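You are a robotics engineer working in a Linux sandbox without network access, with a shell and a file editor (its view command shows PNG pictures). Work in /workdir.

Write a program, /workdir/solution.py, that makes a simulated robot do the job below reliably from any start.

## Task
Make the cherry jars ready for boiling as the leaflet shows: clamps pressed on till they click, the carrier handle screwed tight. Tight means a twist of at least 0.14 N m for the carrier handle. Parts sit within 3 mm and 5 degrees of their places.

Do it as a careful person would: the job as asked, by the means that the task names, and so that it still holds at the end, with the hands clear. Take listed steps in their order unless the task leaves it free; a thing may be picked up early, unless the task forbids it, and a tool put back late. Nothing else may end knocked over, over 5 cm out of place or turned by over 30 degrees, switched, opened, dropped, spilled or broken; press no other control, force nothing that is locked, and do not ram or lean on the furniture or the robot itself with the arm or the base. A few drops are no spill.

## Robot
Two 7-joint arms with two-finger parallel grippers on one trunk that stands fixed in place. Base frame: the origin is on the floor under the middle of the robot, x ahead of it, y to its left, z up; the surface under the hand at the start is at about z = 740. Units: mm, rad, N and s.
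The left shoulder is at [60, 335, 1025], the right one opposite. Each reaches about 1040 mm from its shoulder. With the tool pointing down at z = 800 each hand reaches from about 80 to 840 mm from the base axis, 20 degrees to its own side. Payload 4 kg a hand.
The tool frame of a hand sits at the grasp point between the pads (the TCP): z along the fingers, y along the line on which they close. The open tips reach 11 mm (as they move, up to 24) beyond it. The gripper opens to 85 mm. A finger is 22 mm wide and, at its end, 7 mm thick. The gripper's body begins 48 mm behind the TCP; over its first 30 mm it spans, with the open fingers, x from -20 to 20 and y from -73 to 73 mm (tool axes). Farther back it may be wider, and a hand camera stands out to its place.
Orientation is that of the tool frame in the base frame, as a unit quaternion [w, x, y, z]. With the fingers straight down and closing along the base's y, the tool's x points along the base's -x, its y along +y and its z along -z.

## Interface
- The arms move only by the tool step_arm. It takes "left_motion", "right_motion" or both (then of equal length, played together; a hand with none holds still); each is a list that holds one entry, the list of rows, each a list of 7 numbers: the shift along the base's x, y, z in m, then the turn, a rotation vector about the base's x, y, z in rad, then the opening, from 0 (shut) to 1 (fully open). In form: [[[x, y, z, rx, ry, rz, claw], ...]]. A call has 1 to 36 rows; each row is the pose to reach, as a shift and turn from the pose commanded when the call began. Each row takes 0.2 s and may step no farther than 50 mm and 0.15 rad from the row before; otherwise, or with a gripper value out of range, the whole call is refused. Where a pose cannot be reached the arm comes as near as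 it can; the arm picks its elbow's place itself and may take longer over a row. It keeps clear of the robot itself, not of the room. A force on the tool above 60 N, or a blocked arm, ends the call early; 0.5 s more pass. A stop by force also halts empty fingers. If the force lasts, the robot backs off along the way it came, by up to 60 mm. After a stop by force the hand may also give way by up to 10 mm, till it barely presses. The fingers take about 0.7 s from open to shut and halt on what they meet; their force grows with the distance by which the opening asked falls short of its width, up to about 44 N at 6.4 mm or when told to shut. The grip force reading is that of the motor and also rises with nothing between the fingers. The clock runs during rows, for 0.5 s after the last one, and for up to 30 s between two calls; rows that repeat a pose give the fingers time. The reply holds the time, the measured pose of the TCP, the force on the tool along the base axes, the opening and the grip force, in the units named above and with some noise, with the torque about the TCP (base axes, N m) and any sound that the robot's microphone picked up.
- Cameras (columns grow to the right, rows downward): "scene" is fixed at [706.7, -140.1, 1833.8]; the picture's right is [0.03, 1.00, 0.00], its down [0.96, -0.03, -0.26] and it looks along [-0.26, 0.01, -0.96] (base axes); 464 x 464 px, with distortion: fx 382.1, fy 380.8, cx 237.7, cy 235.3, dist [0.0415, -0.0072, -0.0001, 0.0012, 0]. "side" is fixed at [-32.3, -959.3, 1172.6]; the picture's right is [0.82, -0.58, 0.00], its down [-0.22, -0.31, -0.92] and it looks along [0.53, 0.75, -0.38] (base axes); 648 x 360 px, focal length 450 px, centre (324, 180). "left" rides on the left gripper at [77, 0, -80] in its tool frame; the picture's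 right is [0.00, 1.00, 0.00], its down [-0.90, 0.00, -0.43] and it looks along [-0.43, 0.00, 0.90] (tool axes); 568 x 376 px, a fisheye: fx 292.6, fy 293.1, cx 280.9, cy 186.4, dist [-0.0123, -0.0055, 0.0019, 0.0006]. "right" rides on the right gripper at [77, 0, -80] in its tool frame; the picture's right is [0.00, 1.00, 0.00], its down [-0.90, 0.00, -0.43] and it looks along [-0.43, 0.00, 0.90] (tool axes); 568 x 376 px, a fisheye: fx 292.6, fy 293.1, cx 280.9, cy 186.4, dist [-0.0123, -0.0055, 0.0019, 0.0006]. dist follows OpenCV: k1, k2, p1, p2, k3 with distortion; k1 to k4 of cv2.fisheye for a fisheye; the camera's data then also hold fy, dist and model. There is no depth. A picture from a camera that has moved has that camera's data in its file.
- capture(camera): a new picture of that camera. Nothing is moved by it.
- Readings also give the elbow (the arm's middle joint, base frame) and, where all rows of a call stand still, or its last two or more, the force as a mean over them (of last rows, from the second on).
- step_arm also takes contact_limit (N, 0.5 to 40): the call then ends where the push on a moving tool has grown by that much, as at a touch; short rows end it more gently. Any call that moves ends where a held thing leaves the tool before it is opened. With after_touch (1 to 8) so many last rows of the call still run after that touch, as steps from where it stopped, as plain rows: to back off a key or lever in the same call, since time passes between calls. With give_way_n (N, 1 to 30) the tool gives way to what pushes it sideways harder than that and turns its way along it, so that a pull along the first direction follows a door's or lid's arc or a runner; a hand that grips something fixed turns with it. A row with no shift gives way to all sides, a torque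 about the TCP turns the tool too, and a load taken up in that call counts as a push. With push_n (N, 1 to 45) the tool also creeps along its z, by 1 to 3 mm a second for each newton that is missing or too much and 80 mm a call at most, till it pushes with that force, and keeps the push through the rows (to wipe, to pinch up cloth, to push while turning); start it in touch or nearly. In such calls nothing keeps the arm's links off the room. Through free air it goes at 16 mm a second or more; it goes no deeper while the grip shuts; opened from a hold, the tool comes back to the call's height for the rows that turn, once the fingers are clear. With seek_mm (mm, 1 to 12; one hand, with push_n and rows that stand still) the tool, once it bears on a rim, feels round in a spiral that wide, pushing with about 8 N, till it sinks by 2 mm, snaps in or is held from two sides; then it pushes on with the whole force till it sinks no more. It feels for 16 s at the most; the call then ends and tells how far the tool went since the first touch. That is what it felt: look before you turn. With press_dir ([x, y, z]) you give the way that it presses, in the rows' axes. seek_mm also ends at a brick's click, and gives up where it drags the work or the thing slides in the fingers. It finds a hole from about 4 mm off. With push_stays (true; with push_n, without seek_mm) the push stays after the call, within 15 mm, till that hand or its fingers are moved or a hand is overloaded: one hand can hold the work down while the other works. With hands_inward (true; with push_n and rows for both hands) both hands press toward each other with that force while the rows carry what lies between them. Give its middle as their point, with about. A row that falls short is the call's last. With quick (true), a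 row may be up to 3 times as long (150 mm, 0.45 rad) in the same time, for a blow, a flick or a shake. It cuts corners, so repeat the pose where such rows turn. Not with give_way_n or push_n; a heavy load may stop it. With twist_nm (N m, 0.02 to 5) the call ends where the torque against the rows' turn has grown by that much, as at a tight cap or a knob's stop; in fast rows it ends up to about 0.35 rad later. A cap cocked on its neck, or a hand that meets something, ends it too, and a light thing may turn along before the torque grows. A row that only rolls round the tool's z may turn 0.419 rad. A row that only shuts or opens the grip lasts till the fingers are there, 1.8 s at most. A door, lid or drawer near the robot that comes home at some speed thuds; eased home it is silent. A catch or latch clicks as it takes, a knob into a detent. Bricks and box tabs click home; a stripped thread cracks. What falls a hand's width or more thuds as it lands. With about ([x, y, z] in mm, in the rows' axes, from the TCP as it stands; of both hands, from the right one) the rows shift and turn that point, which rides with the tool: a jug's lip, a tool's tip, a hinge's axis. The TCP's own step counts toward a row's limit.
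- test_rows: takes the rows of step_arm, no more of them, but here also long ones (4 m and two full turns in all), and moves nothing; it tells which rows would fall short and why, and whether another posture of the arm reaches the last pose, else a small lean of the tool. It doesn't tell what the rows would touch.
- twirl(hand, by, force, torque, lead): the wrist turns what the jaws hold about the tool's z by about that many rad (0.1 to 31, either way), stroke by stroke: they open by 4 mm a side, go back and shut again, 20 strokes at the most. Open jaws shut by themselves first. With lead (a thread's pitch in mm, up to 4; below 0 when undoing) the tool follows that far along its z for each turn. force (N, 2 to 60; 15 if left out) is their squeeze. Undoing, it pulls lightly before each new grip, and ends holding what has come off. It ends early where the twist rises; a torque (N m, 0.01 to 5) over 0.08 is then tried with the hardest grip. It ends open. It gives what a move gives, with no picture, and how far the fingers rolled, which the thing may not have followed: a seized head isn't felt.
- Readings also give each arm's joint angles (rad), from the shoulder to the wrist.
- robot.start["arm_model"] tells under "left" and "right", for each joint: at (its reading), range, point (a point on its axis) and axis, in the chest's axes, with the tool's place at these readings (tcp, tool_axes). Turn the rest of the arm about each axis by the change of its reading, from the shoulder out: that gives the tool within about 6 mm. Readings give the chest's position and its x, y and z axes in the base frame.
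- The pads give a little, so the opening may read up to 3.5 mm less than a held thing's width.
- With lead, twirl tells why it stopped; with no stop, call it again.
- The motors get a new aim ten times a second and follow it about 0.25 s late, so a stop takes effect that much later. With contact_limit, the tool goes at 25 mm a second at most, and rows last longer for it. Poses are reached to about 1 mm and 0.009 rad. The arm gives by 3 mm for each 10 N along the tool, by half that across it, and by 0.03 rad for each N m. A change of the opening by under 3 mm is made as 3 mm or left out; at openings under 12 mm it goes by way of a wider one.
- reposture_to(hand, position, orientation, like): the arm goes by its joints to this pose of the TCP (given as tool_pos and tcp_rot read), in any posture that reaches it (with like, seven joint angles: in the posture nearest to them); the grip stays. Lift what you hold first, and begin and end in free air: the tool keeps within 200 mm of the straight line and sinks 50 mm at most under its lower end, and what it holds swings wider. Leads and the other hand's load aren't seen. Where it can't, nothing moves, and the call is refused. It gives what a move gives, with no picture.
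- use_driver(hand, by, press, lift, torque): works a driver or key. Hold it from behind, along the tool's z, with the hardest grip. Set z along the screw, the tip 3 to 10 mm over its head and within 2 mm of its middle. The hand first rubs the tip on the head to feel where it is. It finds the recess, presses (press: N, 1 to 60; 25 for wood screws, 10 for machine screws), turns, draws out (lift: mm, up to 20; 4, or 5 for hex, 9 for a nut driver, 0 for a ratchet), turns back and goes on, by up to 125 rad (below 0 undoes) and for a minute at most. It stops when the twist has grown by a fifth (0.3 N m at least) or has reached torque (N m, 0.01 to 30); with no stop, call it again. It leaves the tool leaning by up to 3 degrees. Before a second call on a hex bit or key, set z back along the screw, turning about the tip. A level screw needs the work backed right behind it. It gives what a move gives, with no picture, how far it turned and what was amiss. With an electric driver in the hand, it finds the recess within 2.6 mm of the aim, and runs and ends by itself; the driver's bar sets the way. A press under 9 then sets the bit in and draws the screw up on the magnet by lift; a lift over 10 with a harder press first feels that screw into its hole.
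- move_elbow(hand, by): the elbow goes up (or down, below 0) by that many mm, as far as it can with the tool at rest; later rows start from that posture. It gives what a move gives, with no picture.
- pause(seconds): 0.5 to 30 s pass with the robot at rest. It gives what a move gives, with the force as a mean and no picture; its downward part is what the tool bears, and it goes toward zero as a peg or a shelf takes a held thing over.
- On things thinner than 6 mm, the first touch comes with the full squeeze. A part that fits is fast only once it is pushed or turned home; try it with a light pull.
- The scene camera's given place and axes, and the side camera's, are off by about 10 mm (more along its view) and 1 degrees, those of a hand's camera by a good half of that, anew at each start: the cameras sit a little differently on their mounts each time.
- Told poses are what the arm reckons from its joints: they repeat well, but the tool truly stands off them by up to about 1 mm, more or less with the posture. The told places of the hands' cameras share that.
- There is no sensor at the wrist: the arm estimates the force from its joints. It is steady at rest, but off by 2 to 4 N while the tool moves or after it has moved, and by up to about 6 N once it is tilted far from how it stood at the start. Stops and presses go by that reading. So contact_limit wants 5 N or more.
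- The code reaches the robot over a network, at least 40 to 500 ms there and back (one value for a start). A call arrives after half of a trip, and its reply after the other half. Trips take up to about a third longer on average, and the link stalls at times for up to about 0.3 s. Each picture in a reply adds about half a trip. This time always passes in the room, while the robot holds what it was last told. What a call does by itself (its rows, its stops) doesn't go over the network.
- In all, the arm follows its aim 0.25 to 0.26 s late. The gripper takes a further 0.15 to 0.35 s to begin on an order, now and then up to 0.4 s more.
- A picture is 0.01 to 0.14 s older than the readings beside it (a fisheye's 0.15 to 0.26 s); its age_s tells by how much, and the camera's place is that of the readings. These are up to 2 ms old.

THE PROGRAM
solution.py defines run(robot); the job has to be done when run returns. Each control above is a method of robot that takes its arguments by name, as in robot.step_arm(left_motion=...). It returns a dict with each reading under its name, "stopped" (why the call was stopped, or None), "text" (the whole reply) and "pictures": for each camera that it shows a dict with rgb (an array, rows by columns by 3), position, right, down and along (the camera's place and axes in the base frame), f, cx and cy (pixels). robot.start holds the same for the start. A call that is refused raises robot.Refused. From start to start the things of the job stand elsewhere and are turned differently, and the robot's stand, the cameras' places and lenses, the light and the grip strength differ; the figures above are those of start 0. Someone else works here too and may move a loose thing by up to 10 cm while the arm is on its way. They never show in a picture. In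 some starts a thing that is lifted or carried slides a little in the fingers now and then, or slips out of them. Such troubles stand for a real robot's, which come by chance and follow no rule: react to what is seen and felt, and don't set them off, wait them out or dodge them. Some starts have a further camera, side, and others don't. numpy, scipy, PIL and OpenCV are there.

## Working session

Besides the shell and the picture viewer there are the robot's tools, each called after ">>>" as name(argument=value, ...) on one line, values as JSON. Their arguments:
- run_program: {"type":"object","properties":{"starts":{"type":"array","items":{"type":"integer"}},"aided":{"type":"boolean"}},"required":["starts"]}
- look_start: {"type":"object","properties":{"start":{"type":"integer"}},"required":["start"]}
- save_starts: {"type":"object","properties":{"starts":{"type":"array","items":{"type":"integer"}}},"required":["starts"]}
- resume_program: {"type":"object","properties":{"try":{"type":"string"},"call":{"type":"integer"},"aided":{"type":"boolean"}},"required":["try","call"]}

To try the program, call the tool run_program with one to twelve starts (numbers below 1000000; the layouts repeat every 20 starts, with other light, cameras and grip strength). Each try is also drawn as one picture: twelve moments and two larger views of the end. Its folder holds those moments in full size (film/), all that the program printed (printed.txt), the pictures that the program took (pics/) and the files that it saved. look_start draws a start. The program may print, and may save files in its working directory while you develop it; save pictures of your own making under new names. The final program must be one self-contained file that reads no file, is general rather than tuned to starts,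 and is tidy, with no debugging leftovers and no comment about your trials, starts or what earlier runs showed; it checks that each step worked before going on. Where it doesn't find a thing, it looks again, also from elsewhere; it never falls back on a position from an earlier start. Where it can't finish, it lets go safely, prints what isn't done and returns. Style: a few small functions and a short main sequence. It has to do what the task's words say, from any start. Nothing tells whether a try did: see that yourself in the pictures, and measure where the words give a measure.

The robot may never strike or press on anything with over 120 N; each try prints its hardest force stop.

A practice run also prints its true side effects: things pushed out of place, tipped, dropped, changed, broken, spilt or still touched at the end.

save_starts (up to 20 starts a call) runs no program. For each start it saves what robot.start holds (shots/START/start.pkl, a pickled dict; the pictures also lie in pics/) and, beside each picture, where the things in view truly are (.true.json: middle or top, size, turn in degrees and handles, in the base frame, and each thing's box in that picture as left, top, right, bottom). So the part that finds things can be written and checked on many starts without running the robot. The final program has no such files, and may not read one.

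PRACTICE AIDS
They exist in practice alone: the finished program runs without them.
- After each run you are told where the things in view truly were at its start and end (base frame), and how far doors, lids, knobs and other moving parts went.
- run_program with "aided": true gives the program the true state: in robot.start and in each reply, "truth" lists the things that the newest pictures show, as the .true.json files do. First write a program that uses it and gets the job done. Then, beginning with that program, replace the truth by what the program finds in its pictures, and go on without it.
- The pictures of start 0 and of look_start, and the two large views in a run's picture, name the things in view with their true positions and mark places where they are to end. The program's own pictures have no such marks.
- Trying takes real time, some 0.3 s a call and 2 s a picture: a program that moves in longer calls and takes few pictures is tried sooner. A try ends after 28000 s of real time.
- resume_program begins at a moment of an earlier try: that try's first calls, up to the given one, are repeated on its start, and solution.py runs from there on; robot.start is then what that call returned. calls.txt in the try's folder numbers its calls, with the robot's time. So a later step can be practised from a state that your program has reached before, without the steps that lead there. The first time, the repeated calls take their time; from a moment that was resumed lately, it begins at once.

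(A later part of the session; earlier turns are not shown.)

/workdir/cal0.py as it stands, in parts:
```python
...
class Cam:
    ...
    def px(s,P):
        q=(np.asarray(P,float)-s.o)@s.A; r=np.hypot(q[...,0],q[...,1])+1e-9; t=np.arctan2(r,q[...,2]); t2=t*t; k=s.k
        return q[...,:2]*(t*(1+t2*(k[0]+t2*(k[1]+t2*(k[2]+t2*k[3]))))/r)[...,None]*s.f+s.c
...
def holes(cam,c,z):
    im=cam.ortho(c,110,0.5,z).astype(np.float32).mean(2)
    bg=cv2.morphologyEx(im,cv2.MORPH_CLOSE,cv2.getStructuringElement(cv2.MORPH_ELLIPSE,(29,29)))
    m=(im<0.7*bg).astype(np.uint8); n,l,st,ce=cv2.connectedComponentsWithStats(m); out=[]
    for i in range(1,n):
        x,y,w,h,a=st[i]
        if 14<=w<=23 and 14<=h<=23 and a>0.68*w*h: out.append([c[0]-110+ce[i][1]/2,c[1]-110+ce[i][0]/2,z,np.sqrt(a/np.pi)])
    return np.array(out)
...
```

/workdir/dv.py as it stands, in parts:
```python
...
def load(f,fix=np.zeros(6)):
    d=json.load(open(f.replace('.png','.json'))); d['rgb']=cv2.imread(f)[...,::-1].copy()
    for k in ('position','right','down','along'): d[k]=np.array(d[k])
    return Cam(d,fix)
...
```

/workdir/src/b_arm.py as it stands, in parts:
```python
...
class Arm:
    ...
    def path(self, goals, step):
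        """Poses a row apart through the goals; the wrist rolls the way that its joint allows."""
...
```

```bash
cd /workdir; cat > data.py <<'E'
import pickle,glob,json,numpy as np,cv2,os
def folder(i): return f'/workdir/runs/{"014" if i<12 else "015"}_start{i}'
def log(i):
    f=folder(i)+'/log.pkl'
    return pickle.load(open(f,'rb')) if os.path.exists(f) else None
def truth(i):
    import lib0
    return lib0.tr(i)
def sheet(ims,cols,f='/workdir/v/a.png',scale=1):
    ims=list(ims); h=max(i.shape[0] for i in ims); w=max(i.shape[1] for i in ims)
    ims=[np.pad(i if i.ndim==3 else np.dstack([i]*3),((0,h-i.shape[0]),(0,w-i.shape[1]),(0,0))) for i in ims]
    while len(ims)%cols: ims.append(np.zeros_like(ims[0]))
    im=np.vstack([np.hstack(ims[r:r+cols]) for r in range(0,len(ims),cols)])
    im=np.clip(im,0,255).astype(np.uint8)
    if scale!=1: im=cv2.resize(im,None,fx=scale,fy=scale,interpolation=cv2.INTER_AREA)
    cv2.imwrite(f,im[...,::-1])
E
python - <<'E'
from data import *
L=log(2); print([(l['tag'],l['side'][0]) for l in L]); print(L[0]['pic'].keys())
sheet([l['pic']['rgb'] for l in L[:12]],3)
E
```

```text
[('survey', 'r'), ('survey', 'r'), ('survey', 'r'), ('survey', 'r'), ('cal', 'r'), ('cal', 'r'), ('cal', 'r'), ('cal', 'r'), ('carrier handle', 'r'), ('thermometer', 'r'), ('rubber ring', 'r'), ('rubber ring', 'r'), ('rubber ring', 'r'), ('cherry jar', 'r'), ('glass lid', 'r'), ('spring clamp', 'r'), ('survey', 'l'), ('survey', 'l'), ('survey', 'l'), ('cal', 'l'), ('cal', 'l'), ('cal', 'l'), ('cherry jar', 'l'), ('cherry jar', 'l'), ('glass lid', 'l'), ('spring clamp', 'l'), ('glass lid', 'l'), ('spring clamp', 'l')]
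dict_keys(['position', 'right', 'down', 'along', 'f', 'cx', 'cy', 'fy', 'dist', 'model', 'age_s', 'rgb'])
```

View /workdir/v/a.png

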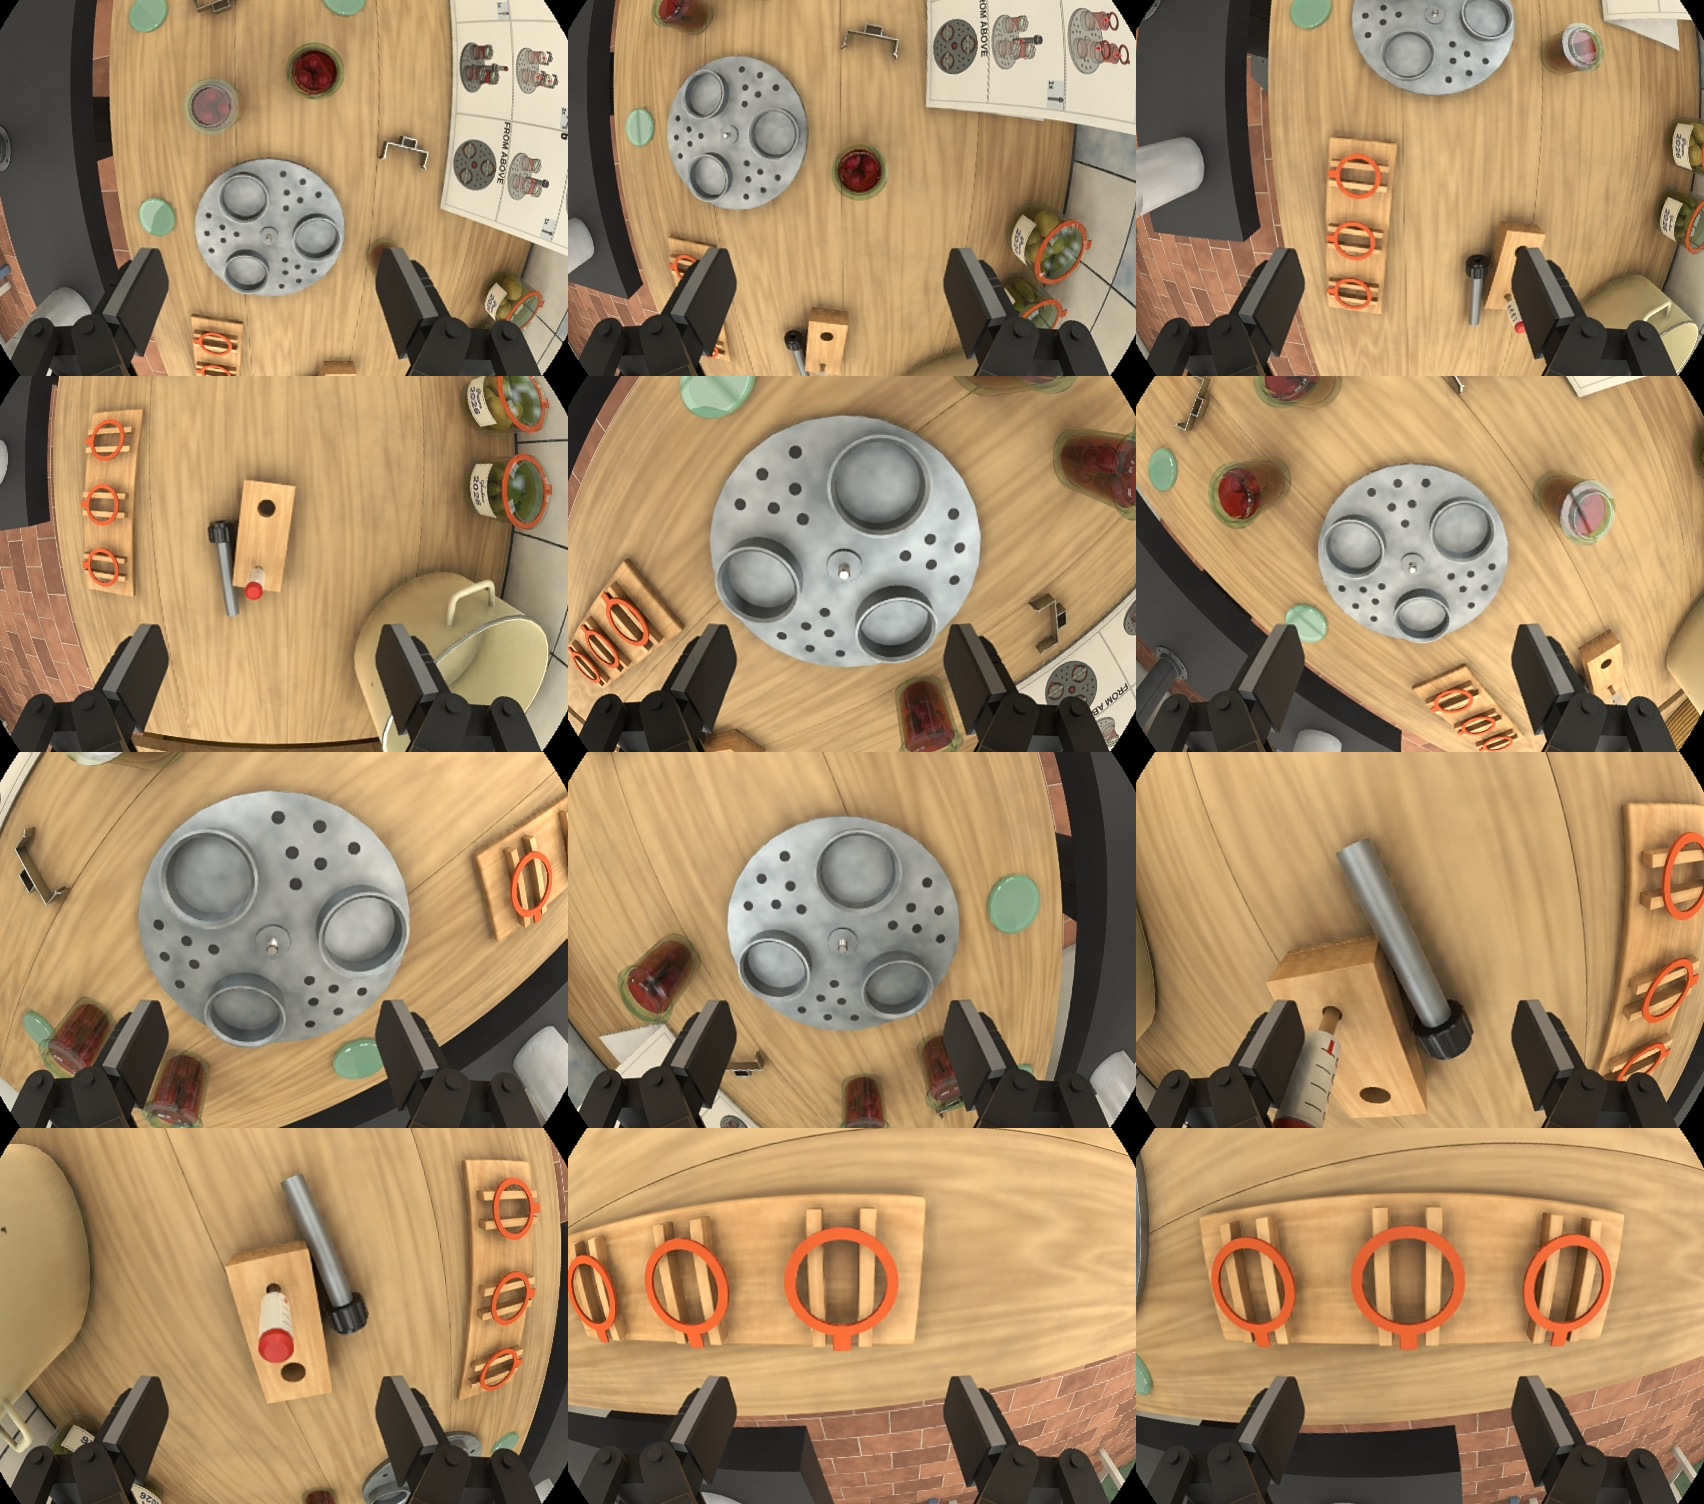

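```bash
cd /workdir; cat > calall.py <<'E'
from data import *
from cal0 import *
def model(c,yaw):
    P=[(r,a+30+120*k+yaw) for k in range(3) for r,a in((45,0),(65,9),(65,-9),(87,0),(87,18),(87,-18))]
    r,a=np.array(P).T; a=np.radians(a); return np.c_[c[0]+r*np.cos(a),c[1]+r*np.sin(a),np.full(18,750.)]
out={}
for i in range(20):
    L=log(i)
    if L is None: continue
    C=[t for t in truth(i) if t['name']=='jar carrier'][0]; ref=model(C['centre'],C['yaw'])
    for side in ('right','left'):
        obs=[]
        for l in L:
            if l['side']==side and l['tag'] in('cal','survey'):
                h=holes(Cam(l['pic']),C['centre'],750)
                if len(h)<8: continue
                d=h[:,None,:2]-ref[None,:,:2]; cand=d.reshape(-1,2)[np.linalg.norm(d.reshape(-1,2),axis=1)<25]
                best=max(cand,key=lambda s:(np.linalg.norm(d-s,axis=2).min(1)<4).sum())
                D=np.linalg.norm(d-best,axis=2); ok=D.min(1)<4
                obs.append((l['pic'],Cam(l['pic']).px(h[ok,:3]),D.argmin(1)[ok]))
        def res(x):
            X=model(x[6:8],x[8]) if side=='right' else model(xr[6:8],xr[8])
            return np.concatenate([(Cam(p,x[:6]).px(X[k])-uv).ravel() for p,uv,k in obs]+[x[:3]/5*.3,x[3:6]/.01*.3])
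        s=least_squares(res,np.r_[np.zeros(6),C['centre'][:2],C['yaw']],loss='soft_l1',f_scale=0.3,x_scale=[1,1,1,.005,.005,.005,1,1,1]); x=s.x
        if side=='right': xr=x
        out[i,side]=x[:6]
        print(i,side[0],len(obs),x[:3].round(1),np.degrees(x[3:6]).round(2),'rms',s.fun.std().round(2),(x[6:]-[*C['centre'][:2],C['yaw']]).round(1) if side=='right' else '')
pickle.dump(out,open('mounts.pkl','wb'))
E
python calall.py
python - <<'E'
from data import *
for i,n in((4,(416,304)),(9,(562,-35))):
    for l in log(i):
        print(l['tag'][:5],l['pose'][:2,3].round(),[t['centre'][:2] for t in l['truth'] if t['name']=='glass lid' and np.hypot(*(np.array(t['centre'][:2])-n))<90],end='; ') if l['side']=='left' else 0
    print()
E
```

```text
0 r 7 [-4.1 -1.9  2.2] [-0.5  -0.06 -0.88] rms 0.14 [0.3 1.6 0.5]
0 l 4 [ 7.2 -0.2  6. ] [ 1.07 -0.84 -0.65] rms 0.96 
1 r 7 [ 0.1 -0.9 -0.9] [ 0.11 -0.73 -0.4 ] rms 0.13 [-0.1  2.4  0.6]
1 l 4 [13.2 -2.9 17.7] [ 0.85 -1.65 -0.51] rms 1.18 
2 r 7 [ 3.7 -0.2  6.8] [0.13 0.32 0.28] rms 0.15 [1.6 1.3 0. ]
2 l 4 [-3.6  7.3  7.6] [ 1.43  0.71 -1.12] rms 1.25 
3 r 8 [7.  4.8 4.8] [-0.04 -0.38 -0.23] rms 0.18 [ 1.1 -1.   0.2]
3 l 3 [-15.2  12.4  -0.8] [ 1.11  2.84 -0.3 ] rms 1.89 
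4 r 7 [-0.6  5.  -3.2] [-0.31  0.63  0.16] rms 0.18 [ 1.  -0.4 -0.1]
4 l 4 [-5.7  1.5 -3.9] [0.06 1.16 0.04] rms 0.94 
5 r 7 [ 0.1 -9.2  5.4] [-0.55  0.44 -0.01] rms 0.14 [-0.6  0.8 -0.1]
5 l 4 [ 4.9  1.1 -1.1] [-0.7  -0.74  0.17] rms 0.5 
6 r 7 [6.1 2.9 6.5] [ 0.31 -0.09 -0.35] rms 0.13 [-1.4 -0.3  0. ]
6 l 4 [ 6.7 -7.3  6.9] [-1.07  0.04  0.25] rms 0.9 
7 r 8 [-3.4 -1.3 -9.3] [ 0.14  0.46 -0.24] rms 0.15 [ 1.4  1.  -0.3]
7 l 3 [-4.8  6.3 16. ] [0.47 0.98 1.07] rms 0.76 
9 r 7 [  4.7  -8.3 -11.2] [-0.53  0.34  0.75] rms 0.16 [-1.4 -0.5 -0.4]
9 l 4 [-5.2 -6.5  2.2] [-0.82  1.31  0.42] rms 0.81 
10 r 6 [ 0.5 -3.5  7.2] [0.07 0.26 0.05] rms 0.1 [-0.3  1.6  0.4]
10 l 4 [ 6.6  0.5 -8.4] [ 0.26 -1.19 -0.7 ] rms 0.76 
11 r 8 [-2.1  4.5 -8. ] [ 0.48  0.08 -0.34] rms 0.15 [ 1.4  1.3 -0.3]
11 l 4 [-2.5  7.4 -0.9] [0.82 1.44 0.06] rms 1.45 
13 r 7 [ 7.4 -1.8 -1.6] [-0.26  1.   -0.05] rms 0.22 [-0.7  1.6 -0. ]
13 l 4 [10.8  0.6 -4.5] [ 0.27 -1.   -0.18] rms 0.58 
14 r 7 [ -1.8  -1.7 -13.6] [0.15 0.05 0.22] rms 0.12 [-0.   1.7  0.1]
14 l 4 [ 19.9 -11.5  18. ] [-0.85 -2.55 -0.79] rms 1.85 
15 r 8 [-1.9 -6.4  1.7] [-0.34 -0.46  0.07] rms 0.13 [ 0.   0.9 -0.4]
15 l 3 [ 8.4  6.2 -0.7] [ 0.49 -0.22 -0.28] rms 0.93 
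16 r 7 [0.4 7.7 4.7] [-0.24 -0.49  0.31] rms 0.14 [-1.3 -1.2  0.3]
16 l 4 [-4.7 -4.6 -7.3] [-0.52  1.06  0.07] rms 0.5 
17 r 7 [ 2.4  0.5 -6.3] [ 0.09  0.82 -0.72] rms 0.12 [-1.6  1.   0.4]
17 l 4 [ 1.7 -3.  -5.7] [-1.07 -1.44 -0.01] rms 1.04 
18 r 7 [ 3.  -4.7 -0.6] [0.68 0.62 0.07] rms 0.14 [-1.8  0.5  0.2]
18 l 4 [ 8.1 -5.8  3. ] [-0.98 -1.13  0.06] rms 0.51 
19 r 7 [  3.4  -3.5 -10.4] [-0.46  0.79  0.39] rms 0.15 [-1.1  0.2 -0.4]
19 l 4 [13.3 -6.4 -2.9] [-1.05 -1.75  0.94] rms 0.89 
surve [440. 190.] [[382.0, 229.0]]; surve [590. 160.] [[382.0, 229.0]]; surve [500. -60.] [[382.0, 229.0]]; cal [ 406. -234.] [[382.0, 229.0]]; cal [ 490. -101.] [[382.0, 229.0]]; cal [ 480. -220.] [[382.0, 229.0]]; cherr [352.   0.] [[382.0, 229.0]]; cherr [565.   7.] [[382.0, 229.0]]; glass [540. 121.] [[382.0, 229.0]]; glass [347. 121.] [[382.0, 229.0]]; glass [382. 228.] [[405.0, 278.0]]; sprin [568. 238.] [[416.0, 304.0]]; 
surve [440. 190.] [[563.0, 17.0]]; surve [590. 160.] [[563.0, 17.0]]; surve [500. -60.] [[563.0, 17.0]]; cal [ 480. -189.] [[563.0, 17.0]]; cal [564. -70.] [[563.0, 17.0]]; cal [ 509. -199.] [[563.0, 17.0]]; glass [563.  18.] [[562.0, -33.0]]; sprin [409. 124.] [[562.0, -35.0]]; glass [753. 134.] [[562.0, -35.0]]; glass [624. 145.] [[562.0, -35.0]]; cherr [622. 228.] [[562.0, -35.0]]; cherr [436. 285.] [[562.0, -35.0]]; sprin [711. 326.] [[562.0, -35.0]]; 
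```

```bash
cd /workdir
python - <<'E'
from data import *
from cal0 import *
M=pickle.load(open('mounts.pkl','rb'))
ims=[]
for i in (0,5,14,9):
    l=log(i)[0]; c=Cam(l['pic'],M[i,'right']); T=l['pose']
    im=cv2.resize((255*(l['pic']['rgb']/255.)**0.6).astype(np.uint8),None,fx=3,fy=3,interpolation=cv2.INTER_CUBIC)
    for s in(1,-1):
        for x in(-11,11):
            for y in(42.5,49.5):
                for z in(11,-8,-26.5):
                    u=(c.px(T[:3,:3]@[x,s*y,z]+T[:3,3])+.5)*3-.5
                    cv2.circle(im,tuple(int(round(v)) for v in u),2,(255,0,0) if y<45 else (0,255,255),-1)
    ims.append(im[600:])
sheet(ims[:3],1)
E
```

```text
(no output)
```

View /workdir/v/a.png

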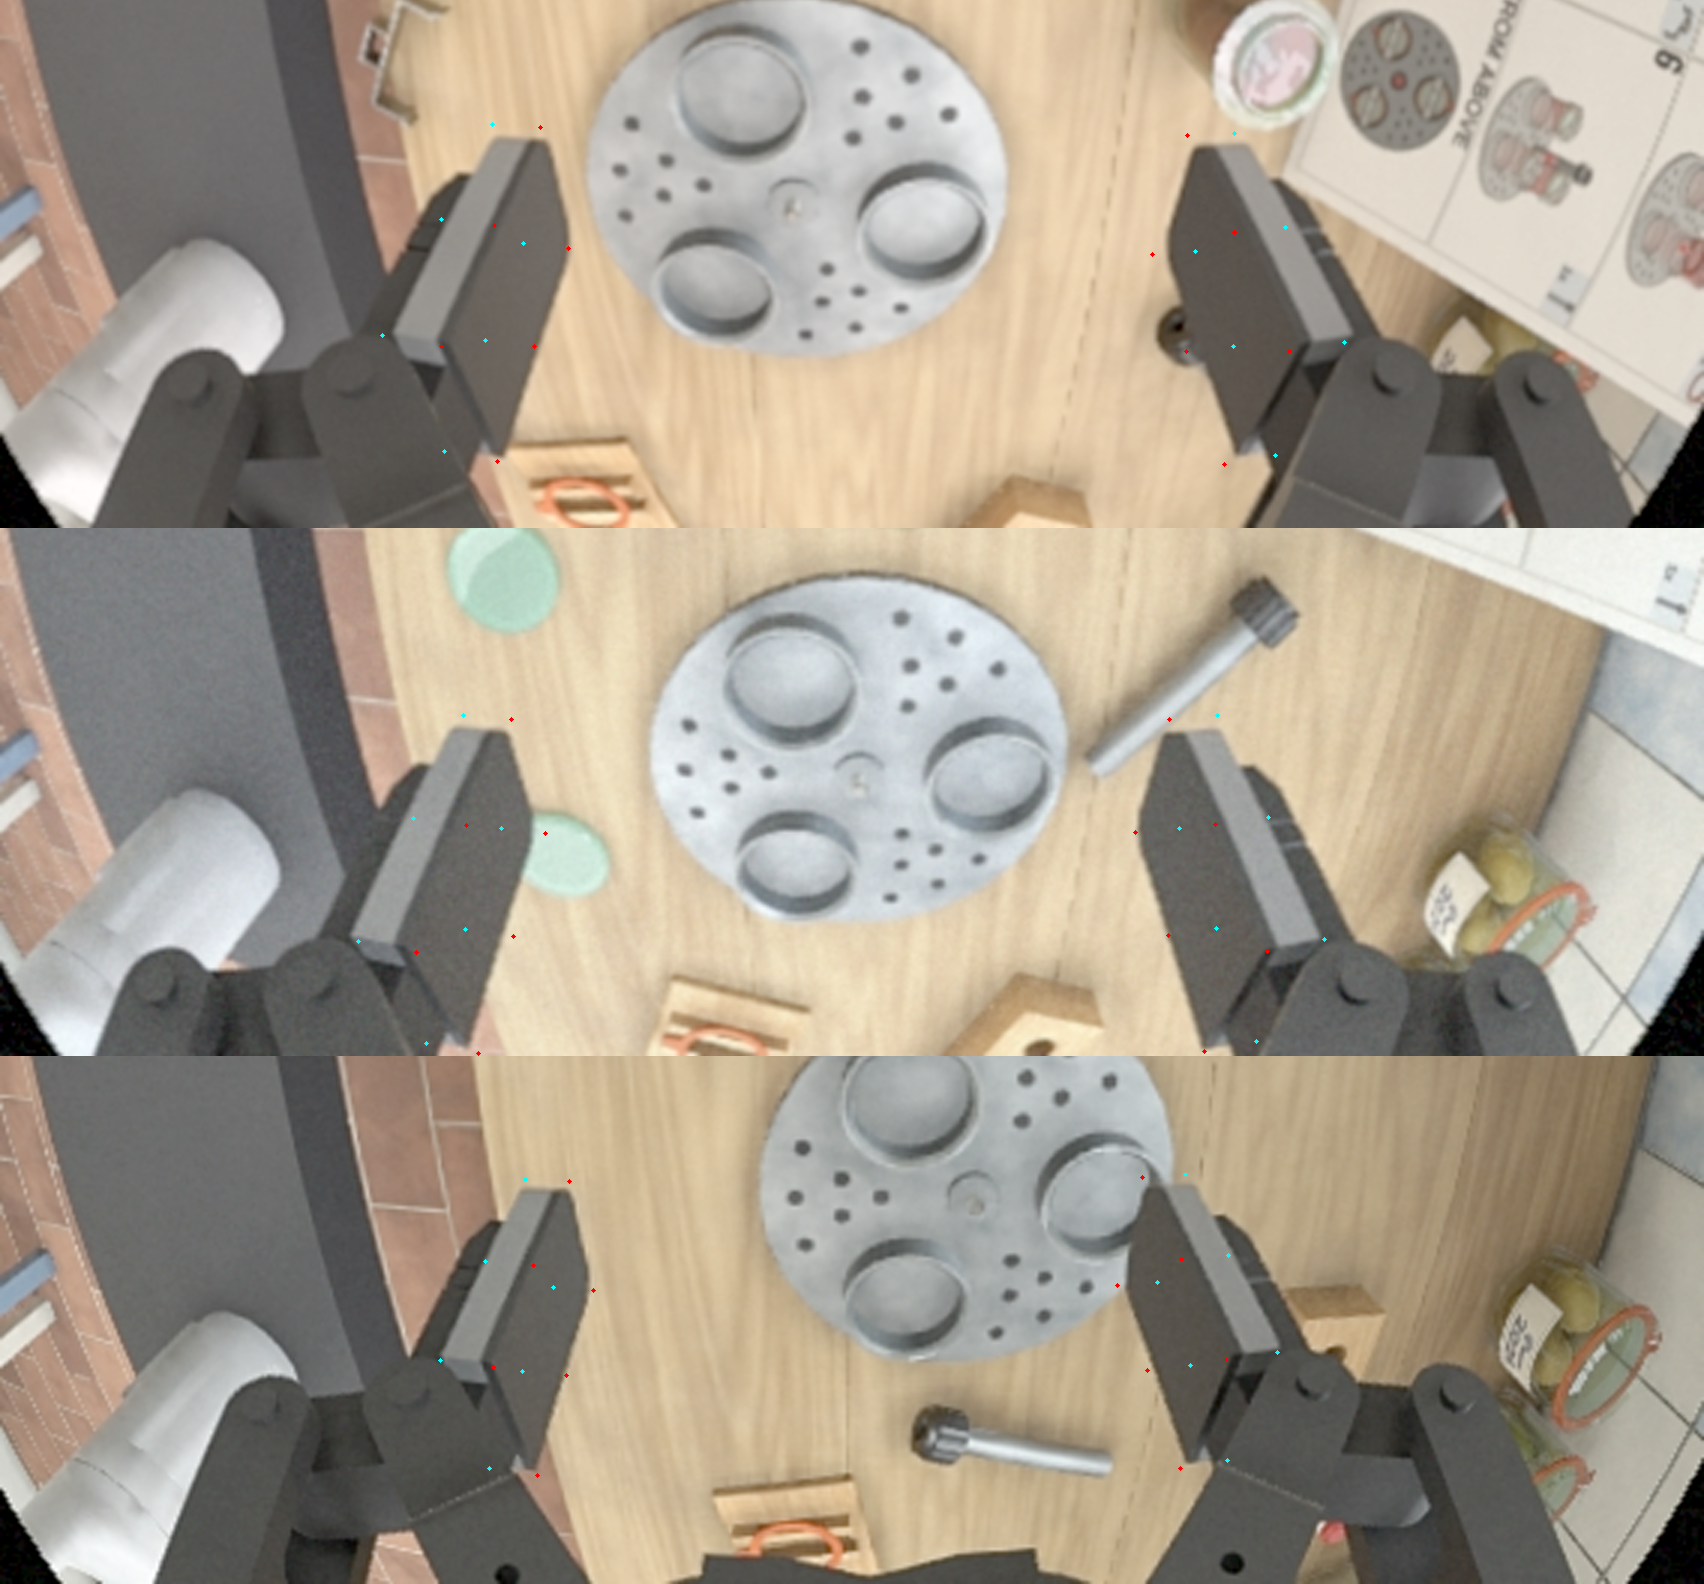

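```bash
cd /workdir; cat > colstat.py <<'E'
from data import *
from cal0 import *
M=pickle.load(open('mounts.pkl','rb'))
S={}; W=[]
def circ(c,r,z,n=12): a=np.linspace(0,2*np.pi,n,endpoint=False); return np.c_[c[0]+r*np.cos(a),c[1]+r*np.sin(a),np.full(n,z)]
for i in range(20):
    L=log(i)
    if L is None: continue
    for l in L:
        if l['side']!='right': continue
        c=Cam(l['pic'],M[i,'right']); im=cv2.GaussianBlur(l['pic']['rgb'].astype(np.float32),(0,0),.8)+8
        r,g,b=np.log(im).transpose(2,0,1); m=(r-b>0.25)&(r-g>0.05)&(r-g<0.4)&(g-b>0.1)&(g>4.3)
        w=np.median(np.log(im)[m],0); W.append([i,*np.exp(w),m.mean()])
        def add(n,P):
            u=c.px(P); ok=(u[:,0]>30)&(u[:,0]<538)&(u[:,1]>5)&(u[:,1]<235)
            if ok.any(): u=u[ok].round().astype(int); S.setdefault(n,[]).append(np.log(im[u[:,1],u[:,0]])-w)
        for t in l['truth']:
            C=np.array(t['centre']); n=t['name']; a=np.radians(t['yaw']); d=np.array([np.cos(a),np.sin(a),0])
            if n=='glass lid': add('lid',circ(C,18,751)); add('wood',circ(C,48,740))
            if n=='cherry jar': add('jar',circ(C,12,805))
            if n=='rubber ring': add('ring',circ(C+4.5*np.array([-d[1],d[0],0]),26,764)); add('board',circ(C,8,752))
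            if n=='thermometer': add('cap',circ(C,3,851))
            if n=='jar carrier': add('carrier',circ(C,20,750))
            if n=='carrier handle': add('shaft',C+np.outer([-20,0,20],d)); add('knob+',C+np.outer([52],d)+[0,0,4]); add('knob-',C+np.outer([-52],d))
W=np.array(W); print(np.percentile(W[:,1:],[0,5,50,95,100],axis=0).round(2)); print(np.percentile(np.log(W[:,1]/W[:,3]),[0,5,50,95,100]).round(2),np.percentile(np.log(W[:,1]/W[:,2]),[0,5,50,95,100]).round(2))
for n,v in S.items():
    v=np.concatenate(v); p=lambda x:np.percentile(x,[2,10,50,90,98]).round(2)
    print(n.ljust(8),len(v),'g-r',p(v[:,1]-v[:,0]),'b-r',p(v[:,2]-v[:,0]),'b-g',p(v[:,2]-v[:,1]),'r',p(v[:,0]))
E
python colstat.py; python -c "
from data import *
print({k:v for k,v in log(0)[5]['pic'].items() if k!='rgb'})"
```

```text
[[120.08  96.82  65.55   0.41]
 [143.25 114.54  77.12   0.47]
 [179.6  148.69 106.79   0.61]
 [227.36 193.17 143.56   0.81]
 [260.6  227.59 168.11   0.87]]
[0.41 0.44 0.52 0.65 0.69] [0.14 0.15 0.2  0.26 0.27]
jar      1541 g-r [-1.09 -0.94 -0.43  0.15  0.24] b-r [-0.97 -0.78 -0.18  0.47  0.56] b-g [-0.03  0.09  0.25  0.34  0.37] r [-1.13 -0.9  -0.51 -0.02  0.22]
lid      1733 g-r [0.27 0.32 0.4  0.44 0.46] b-r [0.5  0.51 0.55 0.59 0.61] b-g [0.1  0.12 0.15 0.21 0.29] r [-0.47 -0.41 -0.3  -0.05  0.18]
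wood     1786 g-r [-0.03 -0.02  0.    0.02  0.03] b-r [-0.07 -0.04 -0.    0.03  0.06] b-g [-0.04 -0.03 -0.01  0.02  0.04] r [-0.15 -0.07  0.03  0.13  0.18]
carrier  1493 g-r [0.19 0.2  0.22 0.24 0.25] b-r [0.49 0.51 0.54 0.58 0.61] b-g [0.29 0.3  0.32 0.35 0.36] r [-0.46 -0.35 -0.15  0.05  0.15]
ring     2878 g-r [-0.62 -0.6  -0.52 -0.37 -0.22] b-r [-0.92 -0.86 -0.7  -0.48 -0.26] b-g [-0.3  -0.27 -0.19 -0.1  -0.05] r [-0.02  0.06  0.16  0.25  0.31]
board    3142 g-r [-0.35 -0.11 -0.06 -0.01  0.08] b-r [-0.56 -0.19 -0.08 -0.    0.1 ] b-g [-0.22 -0.09 -0.02  0.02  0.05] r [-0.6  -0.43 -0.21  0.18  0.28]
shaft    244 g-r [-0.02 -0.01  0.02  0.22  0.23] b-r [-0.04 -0.02  0.05  0.53  0.56] b-g [-0.03 -0.02  0.03  0.32  0.34] r [-0.78 -0.47 -0.19 -0.01  0.09]
knob+    67 g-r [-0.05 -0.02  0.01  0.19  0.21] b-r [-0.12 -0.05  0.    0.49  0.53] b-g [-0.07 -0.04 -0.    0.29  0.32] r [-0.35 -0.17 -0.04  0.1   0.14]
knob-    84 g-r [-0.04 -0.02  0.01  0.13  0.19] b-r [-0.08 -0.05  0.    0.31  0.49] b-g [-0.05 -0.04 -0.01  0.19  0.32] r [-1.15 -0.67 -0.03  0.07  0.12]
cap      425 g-r [-0.99 -0.95 -0.82 -0.58 -0.4 ] b-r [-0.81 -0.77 -0.6  -0.34 -0.09] b-g [0.13 0.17 0.22 0.27 0.3 ] r [-0.05  0.03  0.11  0.19  0.22]
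{'position': array([ 543. ,  -98.7, 1038.6]), 'right': array([ 7.665e-01, -6.423e-01,  3.000e-04]), 'down': array([-0.5802, -0.6921,  0.4294]), 'along': array([-0.2756, -0.3293, -0.9031]), 'f': 292.6, 'cx': 280.9, 'cy': 186.4, 'fy': 293.1, 'dist': array([-0.0123, -0.0055,  0.0019,  0.0006]), 'model': 'fisheye', 'age_s': 0.221}
```

```bash
cd /workdir; python - <<'E'
from data import *
from cal0 import *
M=pickle.load(open('mounts.pkl','rb'))
def crops(tag,half,n,sc):
    ims=[]
    for i in range(20):
        L=log(i)
        if L is None: continue
        for l in L:
            if l['side']=='right' and l['tag']==tag:
                c=Cam(l['pic'],M[i,'right'])
                t=min((t for t in l['truth'] if t['name']==tag),key=lambda t:np.hypot(*(t['centre'][:2]-l['pose'][:2,3])))
                u=c.px(t['centre']).round().astype(int); im=np.pad(l['pic']['rgb'],((200,200),(200,200),(0,0)))
                ims.append(cv2.resize(im[u[1]+200-half:u[1]+200+half,u[0]+200-half:u[0]+200+half],(sc,sc),interpolation=cv2.INTER_CUBIC)); break
    return ims[:n]
sheet(crops('spring clamp',80,12,280)+crops('cherry jar',90,12,280)+crops('glass lid',80,6,280),6)
E
```

```text
(no output)
```

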